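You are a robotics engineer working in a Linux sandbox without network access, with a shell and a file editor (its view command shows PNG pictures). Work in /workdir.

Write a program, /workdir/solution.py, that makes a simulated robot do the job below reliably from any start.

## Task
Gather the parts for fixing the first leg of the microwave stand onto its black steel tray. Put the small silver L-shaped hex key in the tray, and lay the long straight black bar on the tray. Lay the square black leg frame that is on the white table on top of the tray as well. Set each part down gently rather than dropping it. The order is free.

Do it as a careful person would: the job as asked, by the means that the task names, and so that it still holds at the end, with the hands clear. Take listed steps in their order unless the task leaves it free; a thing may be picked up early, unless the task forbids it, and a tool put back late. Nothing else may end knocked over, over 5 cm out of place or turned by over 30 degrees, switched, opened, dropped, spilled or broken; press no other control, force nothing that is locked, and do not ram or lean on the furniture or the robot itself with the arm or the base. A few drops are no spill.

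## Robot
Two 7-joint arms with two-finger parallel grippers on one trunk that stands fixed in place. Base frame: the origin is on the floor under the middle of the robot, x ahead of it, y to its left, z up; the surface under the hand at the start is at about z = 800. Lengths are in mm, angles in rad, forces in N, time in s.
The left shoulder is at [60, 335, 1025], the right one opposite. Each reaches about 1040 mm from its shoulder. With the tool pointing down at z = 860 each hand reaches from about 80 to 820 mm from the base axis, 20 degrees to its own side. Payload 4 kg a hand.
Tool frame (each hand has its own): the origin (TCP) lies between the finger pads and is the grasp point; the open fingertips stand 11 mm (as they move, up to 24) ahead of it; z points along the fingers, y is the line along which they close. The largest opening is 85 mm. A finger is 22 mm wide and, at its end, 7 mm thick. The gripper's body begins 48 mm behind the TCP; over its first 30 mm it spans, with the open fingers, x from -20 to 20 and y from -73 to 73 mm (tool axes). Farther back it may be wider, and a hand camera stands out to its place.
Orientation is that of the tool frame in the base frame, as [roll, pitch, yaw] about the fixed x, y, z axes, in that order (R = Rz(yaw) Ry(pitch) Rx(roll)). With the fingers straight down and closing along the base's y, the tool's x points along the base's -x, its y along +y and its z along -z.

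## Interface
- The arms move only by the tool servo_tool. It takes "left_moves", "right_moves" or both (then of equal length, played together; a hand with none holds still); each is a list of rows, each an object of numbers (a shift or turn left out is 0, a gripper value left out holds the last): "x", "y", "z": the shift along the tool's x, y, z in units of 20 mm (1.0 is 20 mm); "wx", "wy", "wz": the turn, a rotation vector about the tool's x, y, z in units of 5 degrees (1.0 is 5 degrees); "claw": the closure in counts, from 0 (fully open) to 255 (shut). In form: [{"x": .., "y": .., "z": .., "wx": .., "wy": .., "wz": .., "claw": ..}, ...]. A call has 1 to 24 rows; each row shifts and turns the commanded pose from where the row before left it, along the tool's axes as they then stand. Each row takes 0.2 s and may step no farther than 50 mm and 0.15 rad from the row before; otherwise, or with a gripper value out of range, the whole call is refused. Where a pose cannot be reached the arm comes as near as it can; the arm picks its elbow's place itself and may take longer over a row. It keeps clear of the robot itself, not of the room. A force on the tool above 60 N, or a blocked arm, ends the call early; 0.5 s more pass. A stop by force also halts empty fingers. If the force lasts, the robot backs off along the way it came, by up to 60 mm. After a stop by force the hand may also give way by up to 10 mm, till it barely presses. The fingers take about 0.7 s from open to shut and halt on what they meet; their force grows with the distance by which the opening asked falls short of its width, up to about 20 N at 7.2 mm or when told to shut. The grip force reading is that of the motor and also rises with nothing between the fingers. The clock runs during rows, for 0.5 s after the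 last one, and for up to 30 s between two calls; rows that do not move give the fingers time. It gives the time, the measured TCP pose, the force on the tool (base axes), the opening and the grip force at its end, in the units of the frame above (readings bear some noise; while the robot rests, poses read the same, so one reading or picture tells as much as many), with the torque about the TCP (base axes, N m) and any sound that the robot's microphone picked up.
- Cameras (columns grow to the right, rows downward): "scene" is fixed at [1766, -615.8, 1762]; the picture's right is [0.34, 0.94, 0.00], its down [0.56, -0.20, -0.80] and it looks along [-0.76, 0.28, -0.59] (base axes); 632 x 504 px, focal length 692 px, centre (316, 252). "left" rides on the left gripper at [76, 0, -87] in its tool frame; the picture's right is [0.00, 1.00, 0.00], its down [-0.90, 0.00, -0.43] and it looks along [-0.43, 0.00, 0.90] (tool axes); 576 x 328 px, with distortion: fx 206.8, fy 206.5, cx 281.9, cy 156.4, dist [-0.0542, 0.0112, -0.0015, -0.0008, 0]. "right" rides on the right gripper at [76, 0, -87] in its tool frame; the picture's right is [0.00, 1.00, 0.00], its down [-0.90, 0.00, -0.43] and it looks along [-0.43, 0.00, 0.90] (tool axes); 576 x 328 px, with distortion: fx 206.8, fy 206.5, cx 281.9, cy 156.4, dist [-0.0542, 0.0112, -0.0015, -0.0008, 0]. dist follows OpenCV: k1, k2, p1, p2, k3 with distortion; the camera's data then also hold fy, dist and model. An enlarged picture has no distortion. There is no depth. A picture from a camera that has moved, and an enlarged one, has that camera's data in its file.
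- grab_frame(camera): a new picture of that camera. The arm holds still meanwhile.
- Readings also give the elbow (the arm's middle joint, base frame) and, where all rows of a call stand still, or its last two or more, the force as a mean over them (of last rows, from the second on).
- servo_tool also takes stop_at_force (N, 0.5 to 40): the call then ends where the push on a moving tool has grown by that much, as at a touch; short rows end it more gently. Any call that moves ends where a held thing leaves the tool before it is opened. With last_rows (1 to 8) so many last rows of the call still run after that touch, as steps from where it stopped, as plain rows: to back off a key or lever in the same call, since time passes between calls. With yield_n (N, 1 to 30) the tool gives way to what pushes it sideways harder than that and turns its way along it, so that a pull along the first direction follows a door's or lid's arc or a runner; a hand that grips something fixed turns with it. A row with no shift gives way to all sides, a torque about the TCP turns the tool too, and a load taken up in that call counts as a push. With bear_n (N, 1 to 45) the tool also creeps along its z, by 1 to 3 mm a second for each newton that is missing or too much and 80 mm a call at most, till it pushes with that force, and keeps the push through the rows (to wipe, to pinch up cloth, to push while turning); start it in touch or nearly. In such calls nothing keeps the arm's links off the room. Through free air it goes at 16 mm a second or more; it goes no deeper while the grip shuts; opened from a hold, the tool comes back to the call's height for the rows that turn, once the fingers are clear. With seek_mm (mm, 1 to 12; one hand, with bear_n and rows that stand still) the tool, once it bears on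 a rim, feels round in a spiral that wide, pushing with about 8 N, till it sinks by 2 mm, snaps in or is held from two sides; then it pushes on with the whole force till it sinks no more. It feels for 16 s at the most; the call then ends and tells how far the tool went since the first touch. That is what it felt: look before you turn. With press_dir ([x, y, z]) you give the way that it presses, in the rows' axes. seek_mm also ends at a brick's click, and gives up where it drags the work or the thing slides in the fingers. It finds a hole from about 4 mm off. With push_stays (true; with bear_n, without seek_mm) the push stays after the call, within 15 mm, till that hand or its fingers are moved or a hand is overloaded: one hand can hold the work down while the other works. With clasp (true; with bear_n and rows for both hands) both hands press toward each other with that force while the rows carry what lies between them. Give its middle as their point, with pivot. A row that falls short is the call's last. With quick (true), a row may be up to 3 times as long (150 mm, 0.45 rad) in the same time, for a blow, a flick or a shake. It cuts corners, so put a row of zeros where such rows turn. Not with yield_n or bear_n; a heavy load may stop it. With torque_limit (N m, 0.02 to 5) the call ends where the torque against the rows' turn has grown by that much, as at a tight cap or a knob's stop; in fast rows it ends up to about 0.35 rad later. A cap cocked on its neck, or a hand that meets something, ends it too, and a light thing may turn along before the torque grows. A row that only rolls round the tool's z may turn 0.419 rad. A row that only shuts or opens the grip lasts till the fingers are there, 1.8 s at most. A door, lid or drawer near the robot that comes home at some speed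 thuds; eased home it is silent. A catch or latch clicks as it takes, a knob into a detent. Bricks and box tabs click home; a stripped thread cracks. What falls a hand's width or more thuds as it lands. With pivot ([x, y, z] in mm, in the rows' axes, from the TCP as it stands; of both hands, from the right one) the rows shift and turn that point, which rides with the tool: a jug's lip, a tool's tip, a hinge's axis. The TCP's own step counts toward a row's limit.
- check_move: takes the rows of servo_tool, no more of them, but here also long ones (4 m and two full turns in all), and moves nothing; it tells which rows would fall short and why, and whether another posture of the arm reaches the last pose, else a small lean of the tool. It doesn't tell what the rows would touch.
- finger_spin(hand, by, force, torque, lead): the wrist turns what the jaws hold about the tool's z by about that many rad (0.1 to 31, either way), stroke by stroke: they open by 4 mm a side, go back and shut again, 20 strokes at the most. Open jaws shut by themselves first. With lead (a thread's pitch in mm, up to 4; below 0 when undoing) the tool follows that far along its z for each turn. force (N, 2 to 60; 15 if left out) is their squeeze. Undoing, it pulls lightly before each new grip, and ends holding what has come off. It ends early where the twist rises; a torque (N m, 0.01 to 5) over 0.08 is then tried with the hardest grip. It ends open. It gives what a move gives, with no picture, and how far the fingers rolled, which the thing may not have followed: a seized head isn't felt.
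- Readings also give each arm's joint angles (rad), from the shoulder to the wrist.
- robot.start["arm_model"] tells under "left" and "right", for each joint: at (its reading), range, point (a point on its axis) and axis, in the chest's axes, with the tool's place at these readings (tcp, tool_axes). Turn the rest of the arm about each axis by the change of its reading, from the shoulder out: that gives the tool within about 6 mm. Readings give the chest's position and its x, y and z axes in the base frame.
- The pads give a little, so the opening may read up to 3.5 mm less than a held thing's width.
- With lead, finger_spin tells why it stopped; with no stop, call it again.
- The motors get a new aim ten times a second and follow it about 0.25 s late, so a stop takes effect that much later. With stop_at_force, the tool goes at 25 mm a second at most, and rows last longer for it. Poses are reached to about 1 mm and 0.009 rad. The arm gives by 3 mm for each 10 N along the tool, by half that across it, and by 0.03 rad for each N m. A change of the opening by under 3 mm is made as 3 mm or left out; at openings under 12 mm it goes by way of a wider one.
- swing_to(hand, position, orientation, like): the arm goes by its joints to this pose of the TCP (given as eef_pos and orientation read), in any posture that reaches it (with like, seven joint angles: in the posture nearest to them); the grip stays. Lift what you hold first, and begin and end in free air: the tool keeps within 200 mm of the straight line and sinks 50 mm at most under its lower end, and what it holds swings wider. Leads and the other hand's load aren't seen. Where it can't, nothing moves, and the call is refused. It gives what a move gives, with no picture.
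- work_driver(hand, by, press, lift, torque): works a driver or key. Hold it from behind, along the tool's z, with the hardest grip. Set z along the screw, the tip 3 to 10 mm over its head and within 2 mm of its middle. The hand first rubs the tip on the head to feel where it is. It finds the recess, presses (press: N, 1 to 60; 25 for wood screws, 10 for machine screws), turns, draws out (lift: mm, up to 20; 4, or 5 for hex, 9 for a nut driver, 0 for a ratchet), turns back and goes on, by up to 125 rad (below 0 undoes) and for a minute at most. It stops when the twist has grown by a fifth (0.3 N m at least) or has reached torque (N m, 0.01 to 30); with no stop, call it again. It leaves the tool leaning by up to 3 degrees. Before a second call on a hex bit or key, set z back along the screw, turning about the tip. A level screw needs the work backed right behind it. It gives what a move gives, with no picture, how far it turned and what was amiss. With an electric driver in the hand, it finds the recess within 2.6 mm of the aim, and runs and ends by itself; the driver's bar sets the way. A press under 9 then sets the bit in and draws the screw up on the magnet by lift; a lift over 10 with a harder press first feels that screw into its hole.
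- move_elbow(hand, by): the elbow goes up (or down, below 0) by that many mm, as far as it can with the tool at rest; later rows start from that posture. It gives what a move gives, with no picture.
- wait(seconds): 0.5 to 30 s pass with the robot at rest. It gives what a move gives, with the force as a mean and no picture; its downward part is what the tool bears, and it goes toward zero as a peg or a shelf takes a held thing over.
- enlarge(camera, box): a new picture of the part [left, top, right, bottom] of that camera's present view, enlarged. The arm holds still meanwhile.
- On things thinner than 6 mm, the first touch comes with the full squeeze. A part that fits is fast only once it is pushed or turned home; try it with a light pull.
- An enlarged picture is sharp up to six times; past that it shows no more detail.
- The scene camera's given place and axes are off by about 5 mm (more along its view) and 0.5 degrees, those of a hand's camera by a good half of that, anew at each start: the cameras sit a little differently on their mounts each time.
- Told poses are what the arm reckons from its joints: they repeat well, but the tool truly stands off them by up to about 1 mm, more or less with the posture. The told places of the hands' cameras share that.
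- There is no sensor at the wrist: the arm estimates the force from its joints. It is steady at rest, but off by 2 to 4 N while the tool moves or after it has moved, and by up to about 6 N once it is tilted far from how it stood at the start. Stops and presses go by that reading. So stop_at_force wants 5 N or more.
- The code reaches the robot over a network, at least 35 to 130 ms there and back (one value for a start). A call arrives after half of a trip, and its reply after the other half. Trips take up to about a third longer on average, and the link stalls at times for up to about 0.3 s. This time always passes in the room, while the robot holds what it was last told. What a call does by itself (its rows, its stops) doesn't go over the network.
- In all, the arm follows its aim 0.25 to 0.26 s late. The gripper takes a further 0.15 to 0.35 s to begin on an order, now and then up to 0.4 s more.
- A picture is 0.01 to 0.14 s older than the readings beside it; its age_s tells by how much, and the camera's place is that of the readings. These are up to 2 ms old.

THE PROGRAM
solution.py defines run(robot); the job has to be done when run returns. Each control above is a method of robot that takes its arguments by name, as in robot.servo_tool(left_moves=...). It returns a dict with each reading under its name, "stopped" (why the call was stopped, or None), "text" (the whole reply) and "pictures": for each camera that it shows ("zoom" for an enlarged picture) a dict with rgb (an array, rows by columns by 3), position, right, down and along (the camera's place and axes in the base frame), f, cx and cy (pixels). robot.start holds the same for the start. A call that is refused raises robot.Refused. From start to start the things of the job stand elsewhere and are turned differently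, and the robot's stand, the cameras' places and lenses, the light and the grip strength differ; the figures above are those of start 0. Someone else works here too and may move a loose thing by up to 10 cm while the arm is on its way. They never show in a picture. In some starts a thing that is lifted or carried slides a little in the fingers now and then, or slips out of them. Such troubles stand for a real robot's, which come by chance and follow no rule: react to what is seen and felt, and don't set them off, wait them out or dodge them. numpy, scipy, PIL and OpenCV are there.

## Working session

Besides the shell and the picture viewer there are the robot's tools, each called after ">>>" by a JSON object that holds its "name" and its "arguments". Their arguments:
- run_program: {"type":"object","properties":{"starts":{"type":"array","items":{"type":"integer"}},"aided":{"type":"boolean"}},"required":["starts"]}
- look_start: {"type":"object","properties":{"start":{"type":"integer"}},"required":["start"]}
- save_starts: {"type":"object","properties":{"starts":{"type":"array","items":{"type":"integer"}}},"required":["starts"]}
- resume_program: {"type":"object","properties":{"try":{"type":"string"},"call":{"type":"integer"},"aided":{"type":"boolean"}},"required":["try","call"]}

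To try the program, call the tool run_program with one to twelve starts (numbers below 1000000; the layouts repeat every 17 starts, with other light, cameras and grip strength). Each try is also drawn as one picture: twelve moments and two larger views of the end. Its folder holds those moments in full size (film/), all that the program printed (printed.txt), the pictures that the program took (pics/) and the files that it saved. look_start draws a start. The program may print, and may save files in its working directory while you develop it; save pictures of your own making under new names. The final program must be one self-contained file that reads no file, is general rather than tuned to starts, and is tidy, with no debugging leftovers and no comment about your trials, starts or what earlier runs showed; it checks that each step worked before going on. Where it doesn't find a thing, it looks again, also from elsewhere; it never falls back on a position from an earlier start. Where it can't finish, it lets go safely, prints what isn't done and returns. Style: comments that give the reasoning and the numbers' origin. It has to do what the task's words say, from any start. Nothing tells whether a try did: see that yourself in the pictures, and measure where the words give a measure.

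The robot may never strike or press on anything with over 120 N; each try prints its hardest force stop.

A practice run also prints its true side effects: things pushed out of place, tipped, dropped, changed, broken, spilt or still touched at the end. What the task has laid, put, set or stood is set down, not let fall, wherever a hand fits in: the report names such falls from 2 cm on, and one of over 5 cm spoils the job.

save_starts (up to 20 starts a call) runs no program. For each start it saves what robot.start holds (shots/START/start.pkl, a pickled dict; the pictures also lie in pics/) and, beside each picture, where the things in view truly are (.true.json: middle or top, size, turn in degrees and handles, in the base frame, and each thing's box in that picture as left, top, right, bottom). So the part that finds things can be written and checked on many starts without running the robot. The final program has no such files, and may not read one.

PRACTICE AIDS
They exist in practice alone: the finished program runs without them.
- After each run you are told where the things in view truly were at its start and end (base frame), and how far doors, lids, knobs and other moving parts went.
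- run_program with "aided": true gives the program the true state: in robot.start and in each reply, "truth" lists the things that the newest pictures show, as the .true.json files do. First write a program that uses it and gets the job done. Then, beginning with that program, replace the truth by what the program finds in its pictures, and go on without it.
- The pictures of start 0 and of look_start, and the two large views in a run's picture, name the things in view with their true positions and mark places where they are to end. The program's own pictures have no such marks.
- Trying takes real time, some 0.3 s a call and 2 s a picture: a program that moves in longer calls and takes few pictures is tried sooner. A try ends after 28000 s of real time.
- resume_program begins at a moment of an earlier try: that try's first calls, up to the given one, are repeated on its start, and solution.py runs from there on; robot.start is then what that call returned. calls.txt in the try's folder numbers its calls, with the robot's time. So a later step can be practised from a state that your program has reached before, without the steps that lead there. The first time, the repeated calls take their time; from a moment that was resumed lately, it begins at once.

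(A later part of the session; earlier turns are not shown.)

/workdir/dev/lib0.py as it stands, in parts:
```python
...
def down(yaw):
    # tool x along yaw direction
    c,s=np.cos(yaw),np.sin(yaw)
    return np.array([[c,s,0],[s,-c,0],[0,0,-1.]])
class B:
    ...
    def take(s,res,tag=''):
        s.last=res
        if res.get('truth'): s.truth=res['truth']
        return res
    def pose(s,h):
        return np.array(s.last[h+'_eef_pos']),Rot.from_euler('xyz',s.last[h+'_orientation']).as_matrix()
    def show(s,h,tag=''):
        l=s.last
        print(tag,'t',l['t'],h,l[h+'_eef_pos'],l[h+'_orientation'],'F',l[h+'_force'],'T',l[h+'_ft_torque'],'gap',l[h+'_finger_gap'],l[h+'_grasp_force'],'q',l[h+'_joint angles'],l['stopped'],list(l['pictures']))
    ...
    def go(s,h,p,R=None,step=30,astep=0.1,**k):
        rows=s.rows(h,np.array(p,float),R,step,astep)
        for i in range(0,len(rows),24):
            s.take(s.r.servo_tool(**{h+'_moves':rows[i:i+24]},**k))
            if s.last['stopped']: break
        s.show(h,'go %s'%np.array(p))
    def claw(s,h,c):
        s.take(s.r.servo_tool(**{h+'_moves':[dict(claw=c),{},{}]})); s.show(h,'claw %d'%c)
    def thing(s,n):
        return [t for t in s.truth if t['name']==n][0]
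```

View /workdir/pics/a.png

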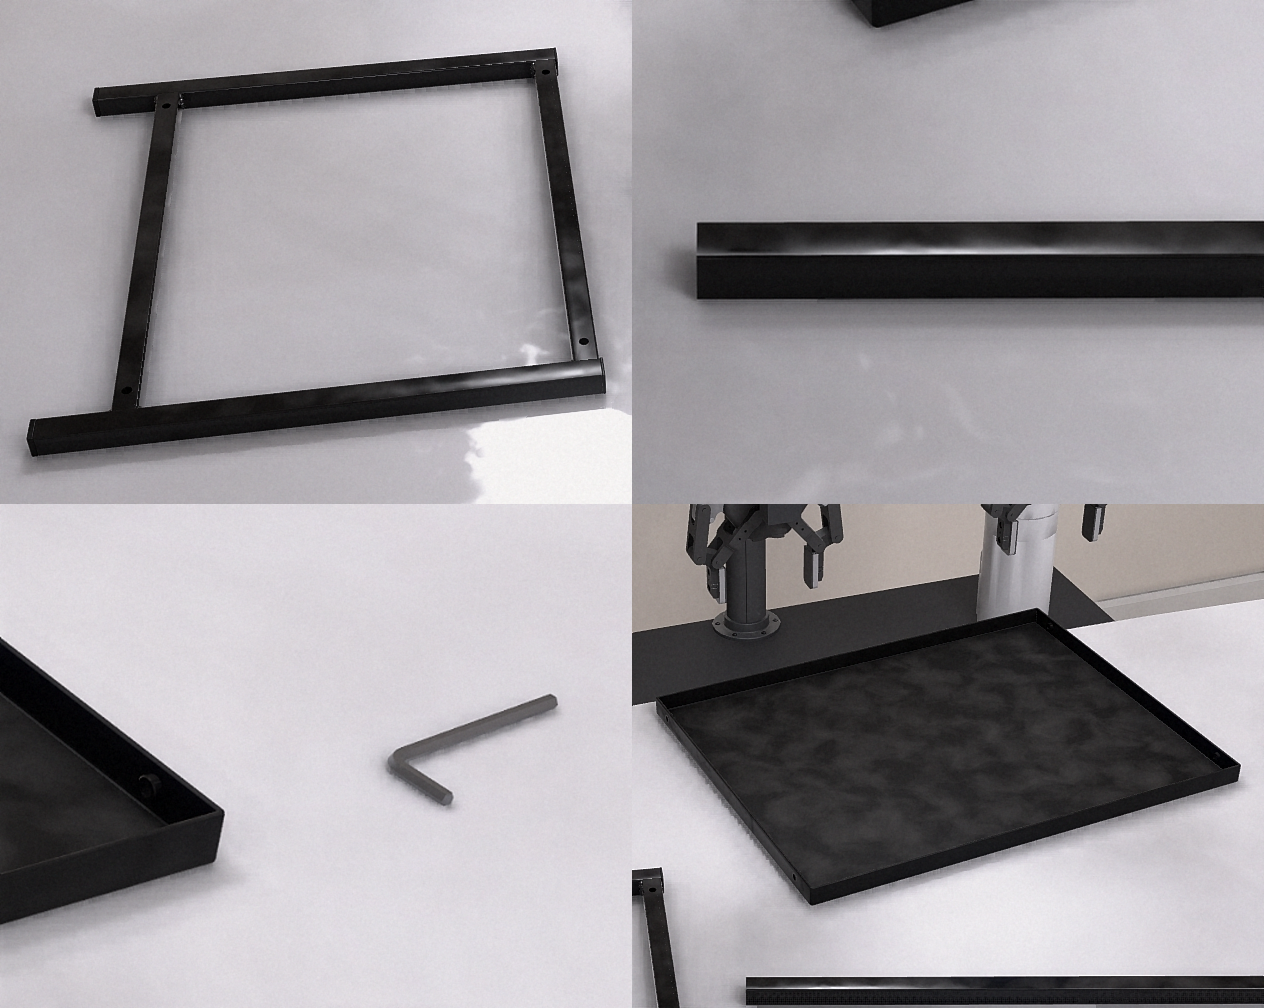

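View /workdir/pics/b.png

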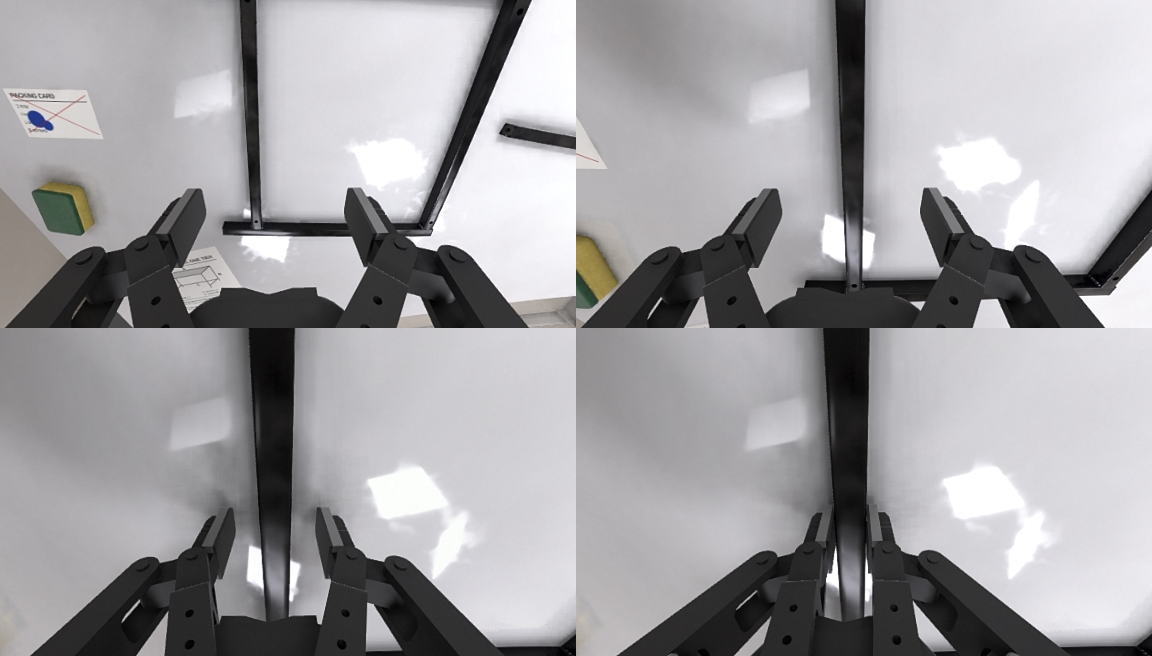

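```bash
cd /workdir; cat dev/lib0.py > solution.py; cat >> solution.py <<'EOF'
def run(robot):
    b=B(robot)
    def tr(n='leg frame'):
        r=robot.grab_frame(camera='scene'); b.truth=r['truth']; print('   ',[(t['name'],t['centre'],t['yaw'],t['tilt'],t['foot_top_z']) for t in r['truth'] if t['name'] in (n,'steel tray')])
    for h,s in (('left',1),('right',-1)):
        try:
            b.take(robot.swing_to(hand=h,position=[300,s*560,1080],orientation=[np.pi,0,s*0.7],like=[-0.75,0.1,0,1.7,0,1.3,0])); b.show(h,'swing'); print(b.last[h+'_elbow'])
        except robot.Refused as e: print('refused',e)
    # tray floor height
    b.claw('left',255)
    b.go('left',[400,150,860],down(0))
    b.go('left',[400,150,815],down(0),step=2,stop_at_force=6)
    b.go('left',[400,150,900],down(0))
    b.go('left',[400,420,900],down(0))
    b.go('left',[400,420,850],down(0))
    b.go('left',[400,420,815],down(0),step=2,stop_at_force=6)
    b.go('left',[400,420,1000],down(0))
    b.claw('left',100)
    f=b.thing('leg frame'); a=np.radians(f['yaw']); c=np.array(f['centre'])
    ex=np.array([np.cos(a),np.sin(a),0]); ey=np.array([-np.sin(a),np.cos(a),0])
    # bar: slide it out of the way by its end
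    t=b.thing('brace bar'); ab=np.radians(t['yaw']); u=np.array([np.cos(ab),np.sin(ab),0]); g=np.array(t['centre'])-200*u
    R=down(ab)
    b.go('right',g+[0,0,100],R); print(b.last['right_elbow'])
    b.claw('right',100); robot.grab_frame(camera='right')
    b.go('right',g+[0,0,17],R); b.claw('right',255)
    b.go('right',g+[-40,0,18],R,step=10); tr('brace bar')
    b.go('right',g+[-40,180,18],R,step=10); tr('brace bar')
    b.go('right',g+[-80,280,18],R,step=10); tr('brace bar')
    b.claw('right',100); b.go('right',g+[-80,280,90],R)
    g=c+188*ey-40*ex
    R=down(a)
    b.go('right',g+[0,0,100],R); print(b.last['right_elbow'])
    robot.grab_frame(camera='right')
    b.go('right',g+[0,0,17],R); b.claw('right',255)
    b.go('right',g+[0,0,17]+30*ey,R,step=5); tr()
    b.go('right',g+[0,0,17]+30*ey-30*ex,R,step=5); tr()
    R2=Rot.from_rotvec(ex*np.radians(7)).as_matrix()@R
    b.go('right',g+[0,0,65]+30*ey-30*ex,R2,step=8); tr()
    D=np.array([-50,280,0])
    b.go('right',g+[0,0,65]+D,R2,step=15); tr()
    R3=Rot.from_rotvec(ex*np.radians(4)).as_matrix()@R
    b.go('right',g+[0,0,17]+D,R3,step=2.5,stop_at_force=8); tr()
    b.claw('right',100); tr()
    b.go('right',g+[0,0,120]+D,R)
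    robot.grab_frame(camera='right')
    f=b.thing('leg frame'); a=np.radians(f['yaw']); c=np.array(f['centre']); c[2]=809
    ex=np.array([np.cos(a),np.sin(a),0]); ey=np.array([-np.sin(a),np.cos(a),0]); R=down(a)
    gl=c+188*ey-80*ex; gr=c-135*ey+68*ex
    b.go('right',gr+[0,0,100],R); b.go('left',gl+[0,0,100],R); print(b.last['left_elbow'],b.last['right_elbow'])
    robot.grab_frame(camera='right'); robot.grab_frame(camera='left')
    b.go('right',gr+[0,0,22],R,stop_at_force=8); b.go('left',gl+[0,0,45],R,stop_at_force=8)
    def both(pl,pr,R,n,**k):
        rows={}
        for h,p in (('left',pl),('right',pr)):
            d=np.linalg.norm(p-b.pose(h)[0])
            rows[h+'_moves']=b.rows(h,p,R,step=d/n+1e-6,astep=9)
        b.take(robot.servo_tool(**rows,**k)); b.show('left'); b.show('right')
    b.take(robot.servo_tool(left_moves=[dict(claw=255)],right_moves=[dict(claw=255)])); b.show('left'); b.show('right')
    both(gl+[0,0,58],gr+[0,0,58],R,6); tr()
    D=np.array([387,72,809])-c-28*ey
    both(gl+D+[0,0,58],gr+D+[0,0,58],R,24); tr()
    robot.grab_frame(camera='right'); robot.grab_frame(camera='left')
    both(gl+D+[0,0,30],gr+D+[0,0,30],R,14,stop_at_force=8); tr()
    b.take(robot.servo_tool(left_moves=[dict(claw=100)],right_moves=[dict(claw=100)])); b.show('left'); b.show('right'); tr()
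    both(gl+D+[0,0,200],gr+D+[0,0,200],R,8)
    robot.grab_frame(camera='right'); robot.grab_frame(camera='left'); robot.enlarge(camera='scene',box=[254,130,521,282])
EOF
```

```text
(no output)
```

>>> {"name": "run_program", "arguments": {"starts": [0], "aided": true}}

```text
start 0: the program ran to its end; ended at 116 s after 63 calls; force stops 0; side effects: none; picture: runs/004_start0/film.png
truly, at the start (base frame, mm): hex key middle [534.0, 479.0, 802.0], turned -80.0 degrees; steel tray middle [387.0, 72.0, 811.0], turned 95.0 degrees; brace bar middle [802.0, -25.0, 809.0], turned 70.0 degrees; leg frame middle [679.0, -521.0, 809.0], turned -11.0 degrees; screw middle [365.0, -331.0, 805.0], turned -116.0 degrees; screw middle [363.0, -347.0, 805.0], turned -116.0 degrees; screw middle [345.0, -404.0, 805.0], turned 56.0 degrees; screw middle [337.0, -412.0, 805.0], turned -121.0 degrees; screw middle [331.0, -423.0, 805.0], turned 59.0 degrees; screw middle [325.0, -432.0, 805.0], turned -123.0 degrees
truly, at the end (base frame, mm): hex key middle [534.0, 479.0, 802.0], turned -80.0 degrees; steel tray middle [387.0, 72.0, 811.0], turned 95.0 degrees; brace bar middle [722.0, 256.0, 809.0], turned 70.0 degrees; leg frame middle [381.0, 44.0, 831.0], turned -11.0 degrees; screw middle [365.0, -331.0, 805.0], turned -116.0 degrees; screw middle [363.0, -347.0, 805.0], turned -116.0 degrees; screw middle [345.0, -404.0, 805.0], turned 56.0 degrees; screw middle [337.0, -412.0, 805.0], turned -121.0 degrees; screw middle [331.0, -423.0, 805.0], turned 59.0 degrees; screw middle [325.0, -432.0, 805.0], turned -123.0 degrees
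[0.442, 0.997, -0.44, 0.908, 0.375, 1.297, -0.6] None []
 t 102.7 right [671.9, -386.0, 862.8] [3.122, -0.002, -0.197] F [2.4, -2.1, -6.9] T [-0.61, 0.02, -0.14] gap 18.9 19.4 q [-0.08, 0.88, 0.007, 1.084, 0.016, 1.18, -0.119] None []
    [('steel tray', [387.0, 72.0, 811.0], 95.0, 0, [800.0, 822.0]), ('leg frame', [631.0, -239.0, 846.0], -11.0, 3, [823.0, 870.0])]
 t 108.2 left [335.3, 242.4, 867.5] [-3.141, -0.005, -0.187] F [-1.4, 3.0, -2.2] T [0.13, 0.04, -0.07] gap 18.9 20.1 q [-0.14, 0.3, -0.539, 2.255, 0.262, 0.637, -0.405] None []
 t 108.2 right [420.7, -103.7, 871.7] [-3.138, -0.003, -0.187] F [0.6, -4.7, -5.5] T [-0.22, -0.07, 0.33] gap 19.2 19.9 q [0.539, 0.485, -0.026, 1.843, 0.017, 0.81, -0.761] None []
    [('steel tray', [387.0, 72.0, 811.0], 95.0, 0, [800.0, 822.0]), ('leg frame', [380.0, 43.0, 849.0], -11.0, 1, [834.0, 864.0])]
 t 111.0 left [337.4, 244.2, 853.2] [-3.133, 0.003, -0.188] F [-2.6, 2.6, 1.6] T [0.11, -0.14, -0.03] gap 18.9 19.6 q [-0.105, 0.344, -0.506, 2.264, 0.305, 0.602, -0.443] stopped in row 11 (left hand): the force on the tool changed by as much as was asked; the commanded pose now lies on the row's line, as far along as the tool got []
 t 111.0 right [421.7, -101.8, 852.7] [-3.138, 0.004, -0.189] F [0.2, -4.7, -1.9] T [0.2, 0.03, 0.14] gap 18.9 20.0 q [0.538, 0.525, -0.026, 1.852, 0.012, 0.766, -0.757] stopped in row 11 (left hand): the force on the tool changed by as much as was asked; the commanded pose now lies on the row's line, as far along as the tool got []
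    [('steel tray', [387.0, 72.0, 811.0], 95.0, 0, [800.0, 822.0]), ('leg frame', [381.0, 45.0, 832.0], -11.0, 0, [821.0, 844.0])]
 t 113.3 left [337.9, 243.0, 852.6] [-3.14, -0.002, -0.189] F [-1.4, 0.0, 1.0] T [0.02, -0.02, 0.12] gap 51.6 0.1 q [-0.108, 0.344, -0.508, 2.267, 0.302, 0.592, -0.438] None []
 t 113.3 right [421.7, -101.8, 852.2] [-3.136, 0.006, -0.189] F [0.1, -0.7, 0.0] T [0.2, 0.05, 0.11] gap 51.6 0.1 q [0.536, 0.525, -0.026, 1.854, 0.01, 0.763, -0.754] None []
    [('steel tray', [387.0, 72.0, 811.0], 95.0, 0, [800.0, 822.0]), ('leg frame', [381.0, 44.0, 831.0], -11.0, 0, [822.0, 841.0])]
 t 115.5 left [339.3, 243.1, 1009.3] [-3.14, -0.003, -0.189] F [-0.8, 0.0, 0.2] T [-0.05, -0.13, -0.03] gap 51.6 0.0 q [-0.267, 0.03, -0.574, 1.962, 0.019, 1.152, -0.127] None []
 t 115.5 right [422.0, -99.3, 1011.6] [-3.135, -0.007, -0.188] F [-1.2, 0.2, -0.5] T [-0.23, -0.04, 0.18] gap 51.6 0.1 q [0.543, 0.314, -0.03, 1.595, 0.01, 1.223, -0.763] None []
```

```bash
cd /workdir; sed 's/stopped in row \([0-9]*\).*/STOP \1/; s/None \[\]//; s/(.steel tray., \[387.0, 72.0, 811.0\], 95.0, 0, \[800.0, 822.0\]), //' runs/004_start0/printed.txt | cut -c1-260 | head -62; ls runs/004_start0/pics/*png | tr '\n' ' ' | sed 's#runs/004_start0/pics/##g'
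```

```text
swing t 8.0 left [300.2, 559.9, 1080.1] [3.14, 0.0, 0.697] F [-0.1, -0.8, 0.5] T [0.19, -0.1, 0.08] gap 85.2 0.0 q [-0.688, 0.052, 0.087, 1.695, -0.005, 1.395, 0.079] 
[74.1, 349.1, 1444.9]
swing t 15.6 right [299.6, -560.0, 1079.9] [3.142, 0.002, -0.698] F [-0.9, 0.7, -0.3] T [-0.1, 0.01, 0.34] gap 85.2 0.2 q [-0.7, 0.054, 0.073, 1.695, -0.005, 1.395, 0.077] 
[74.1, -349.0, 1444.8]
claw 255 t 17.6 left [300.3, 559.9, 1080.0] [3.14, 0.0, 0.697] F [-0.1, 0.3, 0.1] T [-0.11, -0.04, 0.01] gap 0.0 16.9 q [-0.688, 0.052, 0.087, 1.695, -0.005, 1.395, 0.079] 
go [400 150 860] t 21.3 left [400.2, 149.9, 858.7] [-3.133, 0.004, 0.0] F [-0.3, 1.3, 0.9] T [-0.25, 0.15, 0.02] gap 0.0 16.5 q [0.154, 0.492, -0.459, 1.969, 0.318, 0.757, -0.799] 
go [400 150 815] t 25.6 left [400.9, 150.7, 825.8] [3.138, -0.002, 0.0] F [-1.0, -0.1, 1.1] T [0.0, -0.14, 0.08] gap 0.0 16.6 q [0.178, 0.552, -0.417, 2.014, 0.358, 0.644, -0.829] STOP 19
go [400 150 900] t 26.8 left [398.8, 150.3, 900.3] [3.138, 0.0, 0.0] F [-0.6, -1.1, 0.3] T [0.19, -0.18, -0.02] gap 0.0 16.4 q [0.115, 0.41, -0.492, 1.925, 0.248, 0.864, -0.733] 
go [400 420 900] t 29.3 left [399.7, 419.9, 900.8] [-3.14, -0.003, 0.001] F [-0.9, -0.7, 0.6] T [0.04, -0.25, -0.05] gap 0.0 16.0 q [-0.592, 0.332, -0.419, 2.025, 0.185, 0.819, 0.066] 
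go [400 420 850] t 30.4 left [399.6, 419.5, 849.6] [-3.14, 0.002, 0.0] F [-0.7, 0.1, 0.1] T [0.04, 0.08, 0.03] gap 0.0 16.4 q [-0.538, 0.435, -0.367, 2.093, 0.255, 0.656, -0.002] 
go [400 420 815] t 34.2 left [399.4, 420.0, 823.7] [-3.138, 0.002, 0.0] F [-0.4, -0.4, 2.6] T [0.08, 0.09, 0.16] gap 0.0 16.4 q [-0.508, 0.49, -0.33, 2.121, 0.291, 0.572, -0.033] STOP 16
go [ 400  420 1000] t 36.1 left [399.9, 420.5, 1000.5] [3.138, 0.0, 0.0] F [-0.1, -0.5, -0.6] T [0.05, 0.02, -0.17] gap 0.0 16.4 q [-0.627, 0.183, -0.424, 1.829, 0.079, 1.147, 0.176] 
claw 100 t 37.9 left [400.0, 420.4, 1000.4] [3.138, 0.0, 0.0] F [-0.1, -0.5, -0.6] T [0.06, 0.01, -0.17] gap 51.3 0.0 q [-0.627, 0.183, -0.424, 1.829, 0.079, 1.147, 0.176] 
go [ 733.6  -212.94  909.  ] t 42.5 right [734.0, -213.0, 909.2] [-3.141, 0.003, 1.22] F [0.1, -1.0, -0.6] T [0.09, 0.25, 0.05] gap 85.2 0.2 q [0.093, 1.1, -0.367, 0.503, 0.328, 1.571, 0.953] 
[432.9, -300.9, 1217.9]
claw 100 t 44.2 right [733.8, -212.6, 909.4] [-3.141, 0.003, 1.22] F [0.0, 0.5, -0.3] T [-0.03, 0.23, 0.19] gap 52.5 0.0 q [0.093, 1.098, -0.367, 0.508, 0.328, 1.566, 0.953] 
go [ 733.6  -212.94  826.  ] t 45.4 right [733.5, -213.9, 826.2] [3.14, 0.003, 1.22] F [0.1, -0.5, 0.9] T [0.16, 0.12, -0.01] gap 51.9 0.1 q [0.072, 1.143, -0.354, 0.682, 0.333, 1.354, 0.922] 
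claw 255 t 47.2 right [733.7, -212.9, 825.7] [3.14, -0.003, 1.221] F [0.0, 0.3, -0.4] T [-0.03, 0.03, 0.25] gap 19.2 20.2 q [0.068, 1.141, -0.358, 0.686, 0.33, 1.349, 0.925] 
go [ 693.6  -212.94  827.  ] t 48.8 right [693.2, -214.3, 827.2] [3.14, 0.0, 1.22] F [0.0, -0.2, -0.6] T [-0.04, 0.08, 0.02] gap 19.2 19.9 q [0.028, 1.028, -0.391, 0.956, 0.358, 1.211, 0.853] 
    [('brace bar', [764.0, -27.0, 810.0], 70.0, 0, [800.0, 821.0])]
go [693.6  -32.94 827.  ] t 53.2 right [692.7, -32.1, 826.8] [3.14, 0.002, 1.224] F [-0.5, -0.4, 0.3] T [-0.05, 0.12, 0.0] gap 19.2 20.0 q [0.36, 1.203, -0.354, 0.541, 0.335, 1.429, 0.681] 
    [('brace bar', [762.0, 156.0, 810.0], 70.0, 0, [800.0, 820.0])]
go [653.6   67.06 827.  ] t 56.2 right [653.5, 67.4, 827.2] [3.14, 0.002, 1.222] F [-0.1, -0.1, -1.6] T [0.03, 0.27, -0.02] gap 19.2 19.7 q [0.539, 1.276, -0.335, 0.361, 0.323, 1.525, 0.567] 
    [('brace bar', [723.0, 255.0, 810.0], 70.0, 0, [800.0, 820.0])]
claw 100 t 58.0 right [653.3, 67.8, 827.7] [-3.141, 0.0, 1.227] F [-0.7, -0.6, -1.6] T [0.05, 0.06, 0.13] gap 51.6 0.1 q [0.538, 1.274, -0.337, 0.361, 0.323, 1.524, 0.571] 
go [653.6   67.06 899.  ] t 59.3 right [653.2, 66.2, 898.3] [3.14, -0.005, 1.218] F [-0.3, 0.0, -1.2] T [0.01, 0.23, 0.07] gap 51.6 0.2 q [0.581, 1.307, -0.323, 0.042, 0.318, 1.789, 0.623] 
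go [ 675.61 -328.82  909.  ] t 63.0 right [678.4, -328.3, 911.1] [3.138, 0.002, -0.195] F [0.4, 0.7, -0.4] T [-0.14, 0.12, 0.19] gap 51.6 0.1 q [-0.012, 0.85, -0.035, 0.986, 0.03, 1.309, -0.213] 
[375.8, -338.9, 1302.9]
go [ 675.61 -328.82  826.  ] t 64.3 right [675.0, -328.9, 825.2] [3.141, 0.003, -0.185] F [-0.2, -0.2, -0.2] T [0.15, 0.16, 0.15] gap 51.6 0.1 q [-0.017, 0.927, -0.037, 1.115, 0.031, 1.103, -0.202] 
claw 255 t 66.0 right [674.7, -328.2, 825.8] [-3.14, 0.005, -0.192] F [-0.8, 1.1, -0.1] T [0.23, 0.13, -0.23] gap 19.2 19.1 q [-0.017, 0.927, -0.035, 1.115, 0.028, 1.105, -0.209] 
go [ 681.33 -299.37  826.  ] t 67.9 right [681.2, -301.0, 824.4] [3.137, 0.0, -0.194] F [-1.1, -2.8, 0.5] T [0.09, 0.14, 0.01] gap 18.9 19.8 q [0.035, 0.941, -0.026, 1.087, 0.03, 1.114, -0.258] 
    [('leg frame', [686.0, -494.0, 809.0], -11.0, 0, [800.0, 819.0])]
go [ 651.88 -293.65  826.  ] t 70.7 right [652.7, -293.0, 825.6] [-3.14, -0.005, -0.174] F [1.0, 0.2, -0.3] T [0.02, 0.11, 0.51] gap 19.2 20.1 q [0.042, 0.873, -0.035, 1.236, 0.031, 1.03, -0.257] 
    [('leg frame', [663.0, -486.0, 810.0], -10.0, 0, [800.0, 820.0])]
go [ 651.88 -293.65  874.  ] t 73.5 right [651.6, -293.3, 875.0] [-3.021, 0.005, -0.204] F [0.6, 0.1, -4.8] T [0.11, -0.01, 0.64] gap 19.2 20.0 q [-0.052, 0.805, -0.098, 1.213, -0.056, 1.105, -0.195] 
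    [('leg frame', [657.0, -483.0, 835.0], -11.0, 7, [800.0, 870.0])]
go [625.61 -48.82 874.  ] t 78.3 right [624.9, -49.1, 874.9] [-3.015, -0.003, -0.202] F [-0.7, 0.7, -2.9] T [0.1, 0.34, 0.0] gap 19.2 19.3 q [0.379, 0.853, -0.068, 1.114, -0.056, 1.1, -0.6] 
    [('leg frame', [631.0, -238.0, 830.0], -12.0, 6, [800.0, 859.0])]
go [625.61 -48.82 826.  ] t 81.0 right [625.5, -49.7, 857.3] [-3.037, 0.002, -0.195] F [-0.2, -0.6, -1.8] T [0.12, 0.15, 0.12] gap 19.2 19.7 q [0.389, 0.885, -0.059, 1.105, -0.045, 1.094, -0.6] STOP 11
    [('leg frame', [632.0, -240.0, 823.0], -11.0, 3, [800.0, 847.0])]
claw 100 t 84.0 right [624.6, -49.3, 857.2] [-3.037, 0.002, -0.187] F [-0.4, -0.4, 0.4] T [0.07, 0.18, 0.1] gap 51.9 0.1 q [0.387, 0.883, -0.061, 1.107, -0.044, 1.094, -0.593] 
    [('leg frame', [632.0, -240.0, 823.0], -11.0, 3, [800.0, 847.0])]
go [625.61 -48.82 929.  ] t 85.4 right [625.9, -48.5, 928.7] [3.133, -0.005, -0.189] F [0.3, 1.3, -0.7] T [-0.2, 0.17, 0.1] gap 51.9 0.0 q [0.463, 0.876, -0.007, 0.874, 0.016, 1.393, -0.656] 
go [ 672.99 -385.49  909.  ] t 88.4 right [671.8, -384.7, 907.8] [-3.135, -0.002, -0.196] F [-0.2, 0.6, -0.2] T [0.01, 0.36, 0.06] gap 51.9 0.1 q [-0.099, 0.838, -0.009, 1.023, 0.0, 1.281, -0.103] 
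go [589.34 -40.19 909.  ] t 92.5 left [588.1, -40.3, 908.5] [-3.142, 0.002, -0.195] F [-0.7, 0.0, 0.3] T [0.06, 0.08, -0.06] gap 51.3 0.1 q [0.464, 0.965, -0.424, 0.82, 0.349, 1.412, -0.579] 
[370.8, 181.0, 1266.0] [370.1, -365.2, 1306.9]
go [ 672.99 -385.49  831.  ] t 96.3 right [673.6, -385.6, 831.2] [-3.137, 0.007, -0.187] F [-1.8, 0.8, 0.2] T [-0.15, -0.02, 0.15] gap 51.9 0.1 q [-0.099, 0.923, -0.009, 1.103, 0.002, 1.122, -0.094] 
go [589.34 -40.19 854.  ] t 99.1 left [589.9, -39.9, 853.8] [-3.142, 0.002, -0.194] F [-0.6, -0.8, 0.6] T [0.11, -0.02, 0.11] gap 51.3 0.1 q [0.447, 1.016, -0.436, 0.902, 0.382, 1.29, -0.606] 
 t 101.0 left [589.8, -39.8, 853.9] [-3.14, 0.002, -0.195] F [-0.9, -0.8, 0.5] T [0.21, -0.06, 0.1] gap 19.2 19.7 q [0.449, 1.016, -0.435, 0.901, 0.384, 1.292, -0.604] 
 t 101.0 right [673.5, -386.5, 830.3] [-3.136, 0.007, -0.192] F [0.6, -2.9, 0.1] T [0.27, 0.17, 0.03] gap 19.2 20.3 q [-0.099, 0.925, -0.007, 1.101, 0.002, 1.121, -0.098] 
 t 102.7 left [588.9, -38.8, 864.8] [3.137, -0.002, -0.196] F [-2.6, 3.2, -2.3] T [-0.23, -0.1, -0.45] gap 19.2 19.3 q [0.442, 0.997, -0.44, 0.908, 0.375, 1.297, -0.6] 
 t 102.7 right [671.9, -386.0, 862.8] [3.122, -0.002, -0.197] F [2.4, -2.1, -6.9] T [-0.61, 0.02, -0.14] gap 18.9 19.4 q [-0.08, 0.88, 0.007, 1.084, 0.016, 1.18, -0.119] 
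    [('leg frame', [631.0, -239.0, 846.0], -11.0, 3, [823.0, 870.0])]
 t 108.2 left [335.3, 242.4, 867.5] [-3.141, -0.005, -0.187] F [-1.4, 3.0, -2.2] T [0.13, 0.04, -0.07] gap 18.9 20.1 q [-0.14, 0.3, -0.539, 2.255, 0.262, 0.637, -0.405] 
 t 108.2 right [420.7, -103.7, 871.7] [-3.138, -0.003, -0.187] F [0.6, -4.7, -5.5] T [-0.22, -0.07, 0.33] gap 19.2 19.9 q [0.539, 0.485, -0.026, 1.843, 0.017, 0.81, -0.761] 
    [('leg frame', [380.0, 43.0, 849.0], -11.0, 1, [834.0, 864.0])]
 t 111.0 left [337.4, 244.2, 853.2] [-3.133, 0.003, -0.188] F [-2.6, 2.6, 1.6] T [0.11, -0.14, -0.03] gap 18.9 19.6 q [-0.105, 0.344, -0.506, 2.264, 0.305, 0.602, -0.443] STOP 11
 t 111.0 right [421.7, -101.8, 852.7] [-3.138, 0.004, -0.189] F [0.2, -4.7, -1.9] T [0.2, 0.03, 0.14] gap 18.9 20.0 q [0.538, 0.525, -0.026, 1.852, 0.012, 0.766, -0.757] STOP 11
    [('leg frame', [381.0, 45.0, 832.0], -11.0, 0, [821.0, 844.0])]
 t 113.3 left [337.9, 243.0, 852.6] [-3.14, -0.002, -0.189] F [-1.4, 0.0, 1.0] T [0.02, -0.02, 0.12] gap 51.6 0.1 q [-0.108, 0.344, -0.508, 2.267, 0.302, 0.592, -0.438] 
 t 113.3 right [421.7, -101.8, 852.2] [-3.136, 0.006, -0.189] F [0.1, -0.7, 0.0] T [0.2, 0.05, 0.11] gap 51.6 0.1 q [0.536, 0.525, -0.026, 1.854, 0.01, 0.763, -0.754] 
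    [('leg frame', [381.0, 44.0, 831.0], -11.0, 0, [822.0, 841.0])]
000_left.png 000_right.png 000_scene.png 020_right.png 025_scene.png 027_scene.png 029_scene.png 034_right.png 038_scene.png 040_scene.png 042_scene.png 044_scene.png 046_scene.png 048_scene.png 050_right.png 054_right.png 055_left.png 061_scene.png 063_scene.png 064_right.png 065_left.png 067_scene.png 069_scene.png 071_right.png 072_left.png 073_zoom.png 
```

View /workdir/runs/004_start0/film.png

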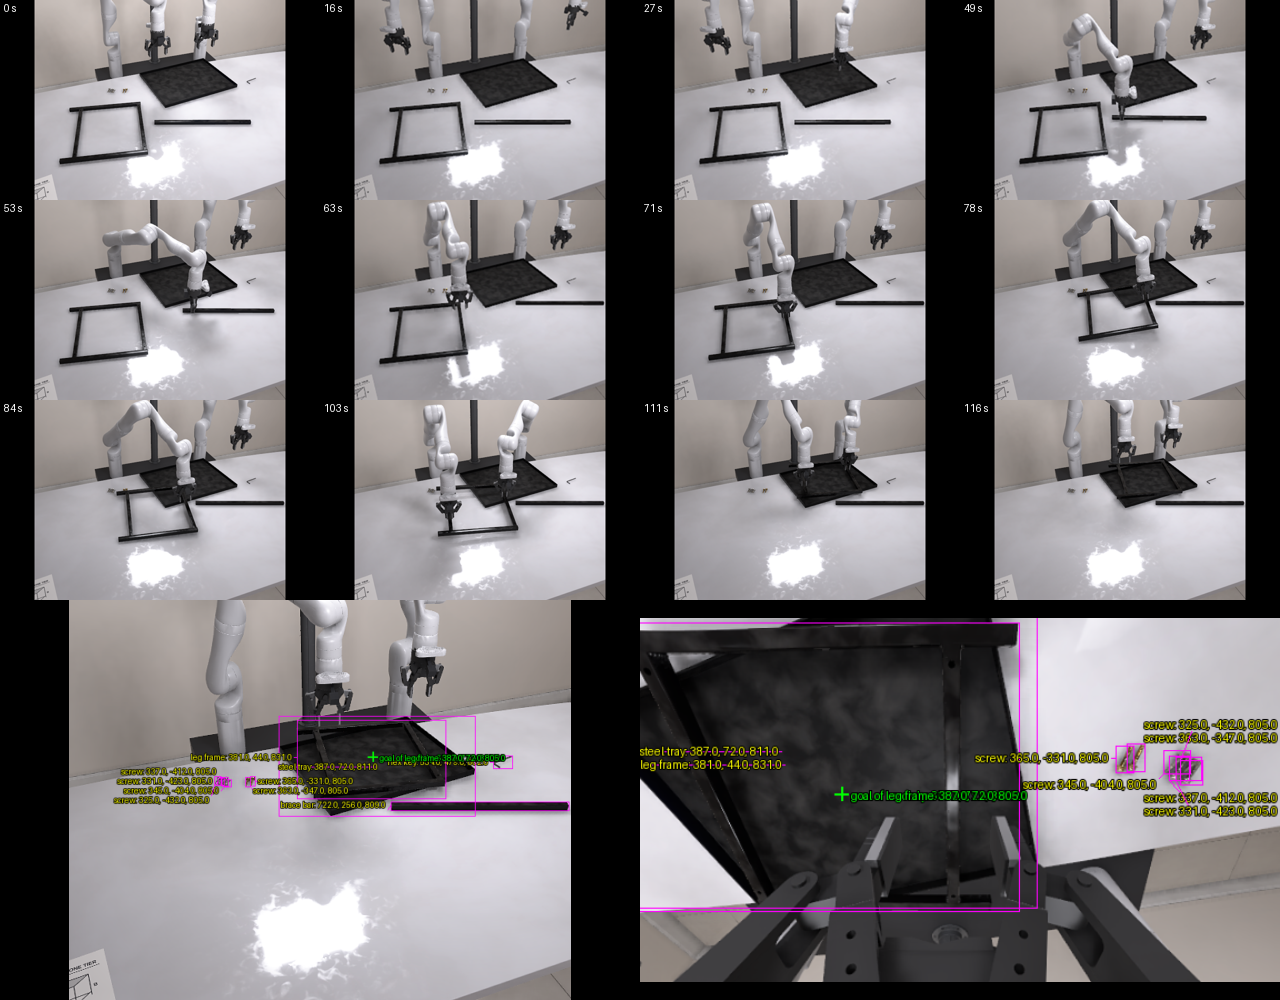

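```bash
cd /workdir; P=runs/004_start0/pics; python3 - <<'EOF'
import cv2,numpy as np
P='/workdir/runs/004_start0/pics/'
out=[]
for f in ['073_zoom','072_left','055_left']:
    im=cv2.imread(P+f+'.png')
    g=cv2.cvtColor(im,cv2.COLOR_BGR2GRAY).astype(np.float32)
    l=np.log(g+8); l=((l-np.log(8))/(np.log(263)-np.log(8))*255).astype(np.uint8)
    row=np.hstack([im,cv2.cvtColor(l,cv2.COLOR_GRAY2BGR)])
    if 'zoom' in f: row=row[80:440]
    out.append(np.pad(row,((0,0),(0,1264-row.shape[1]),(0,0))))
cv2.imwrite('/workdir/pics/a.png',np.vstack(out))
EOF
```

```text
(no output)
```

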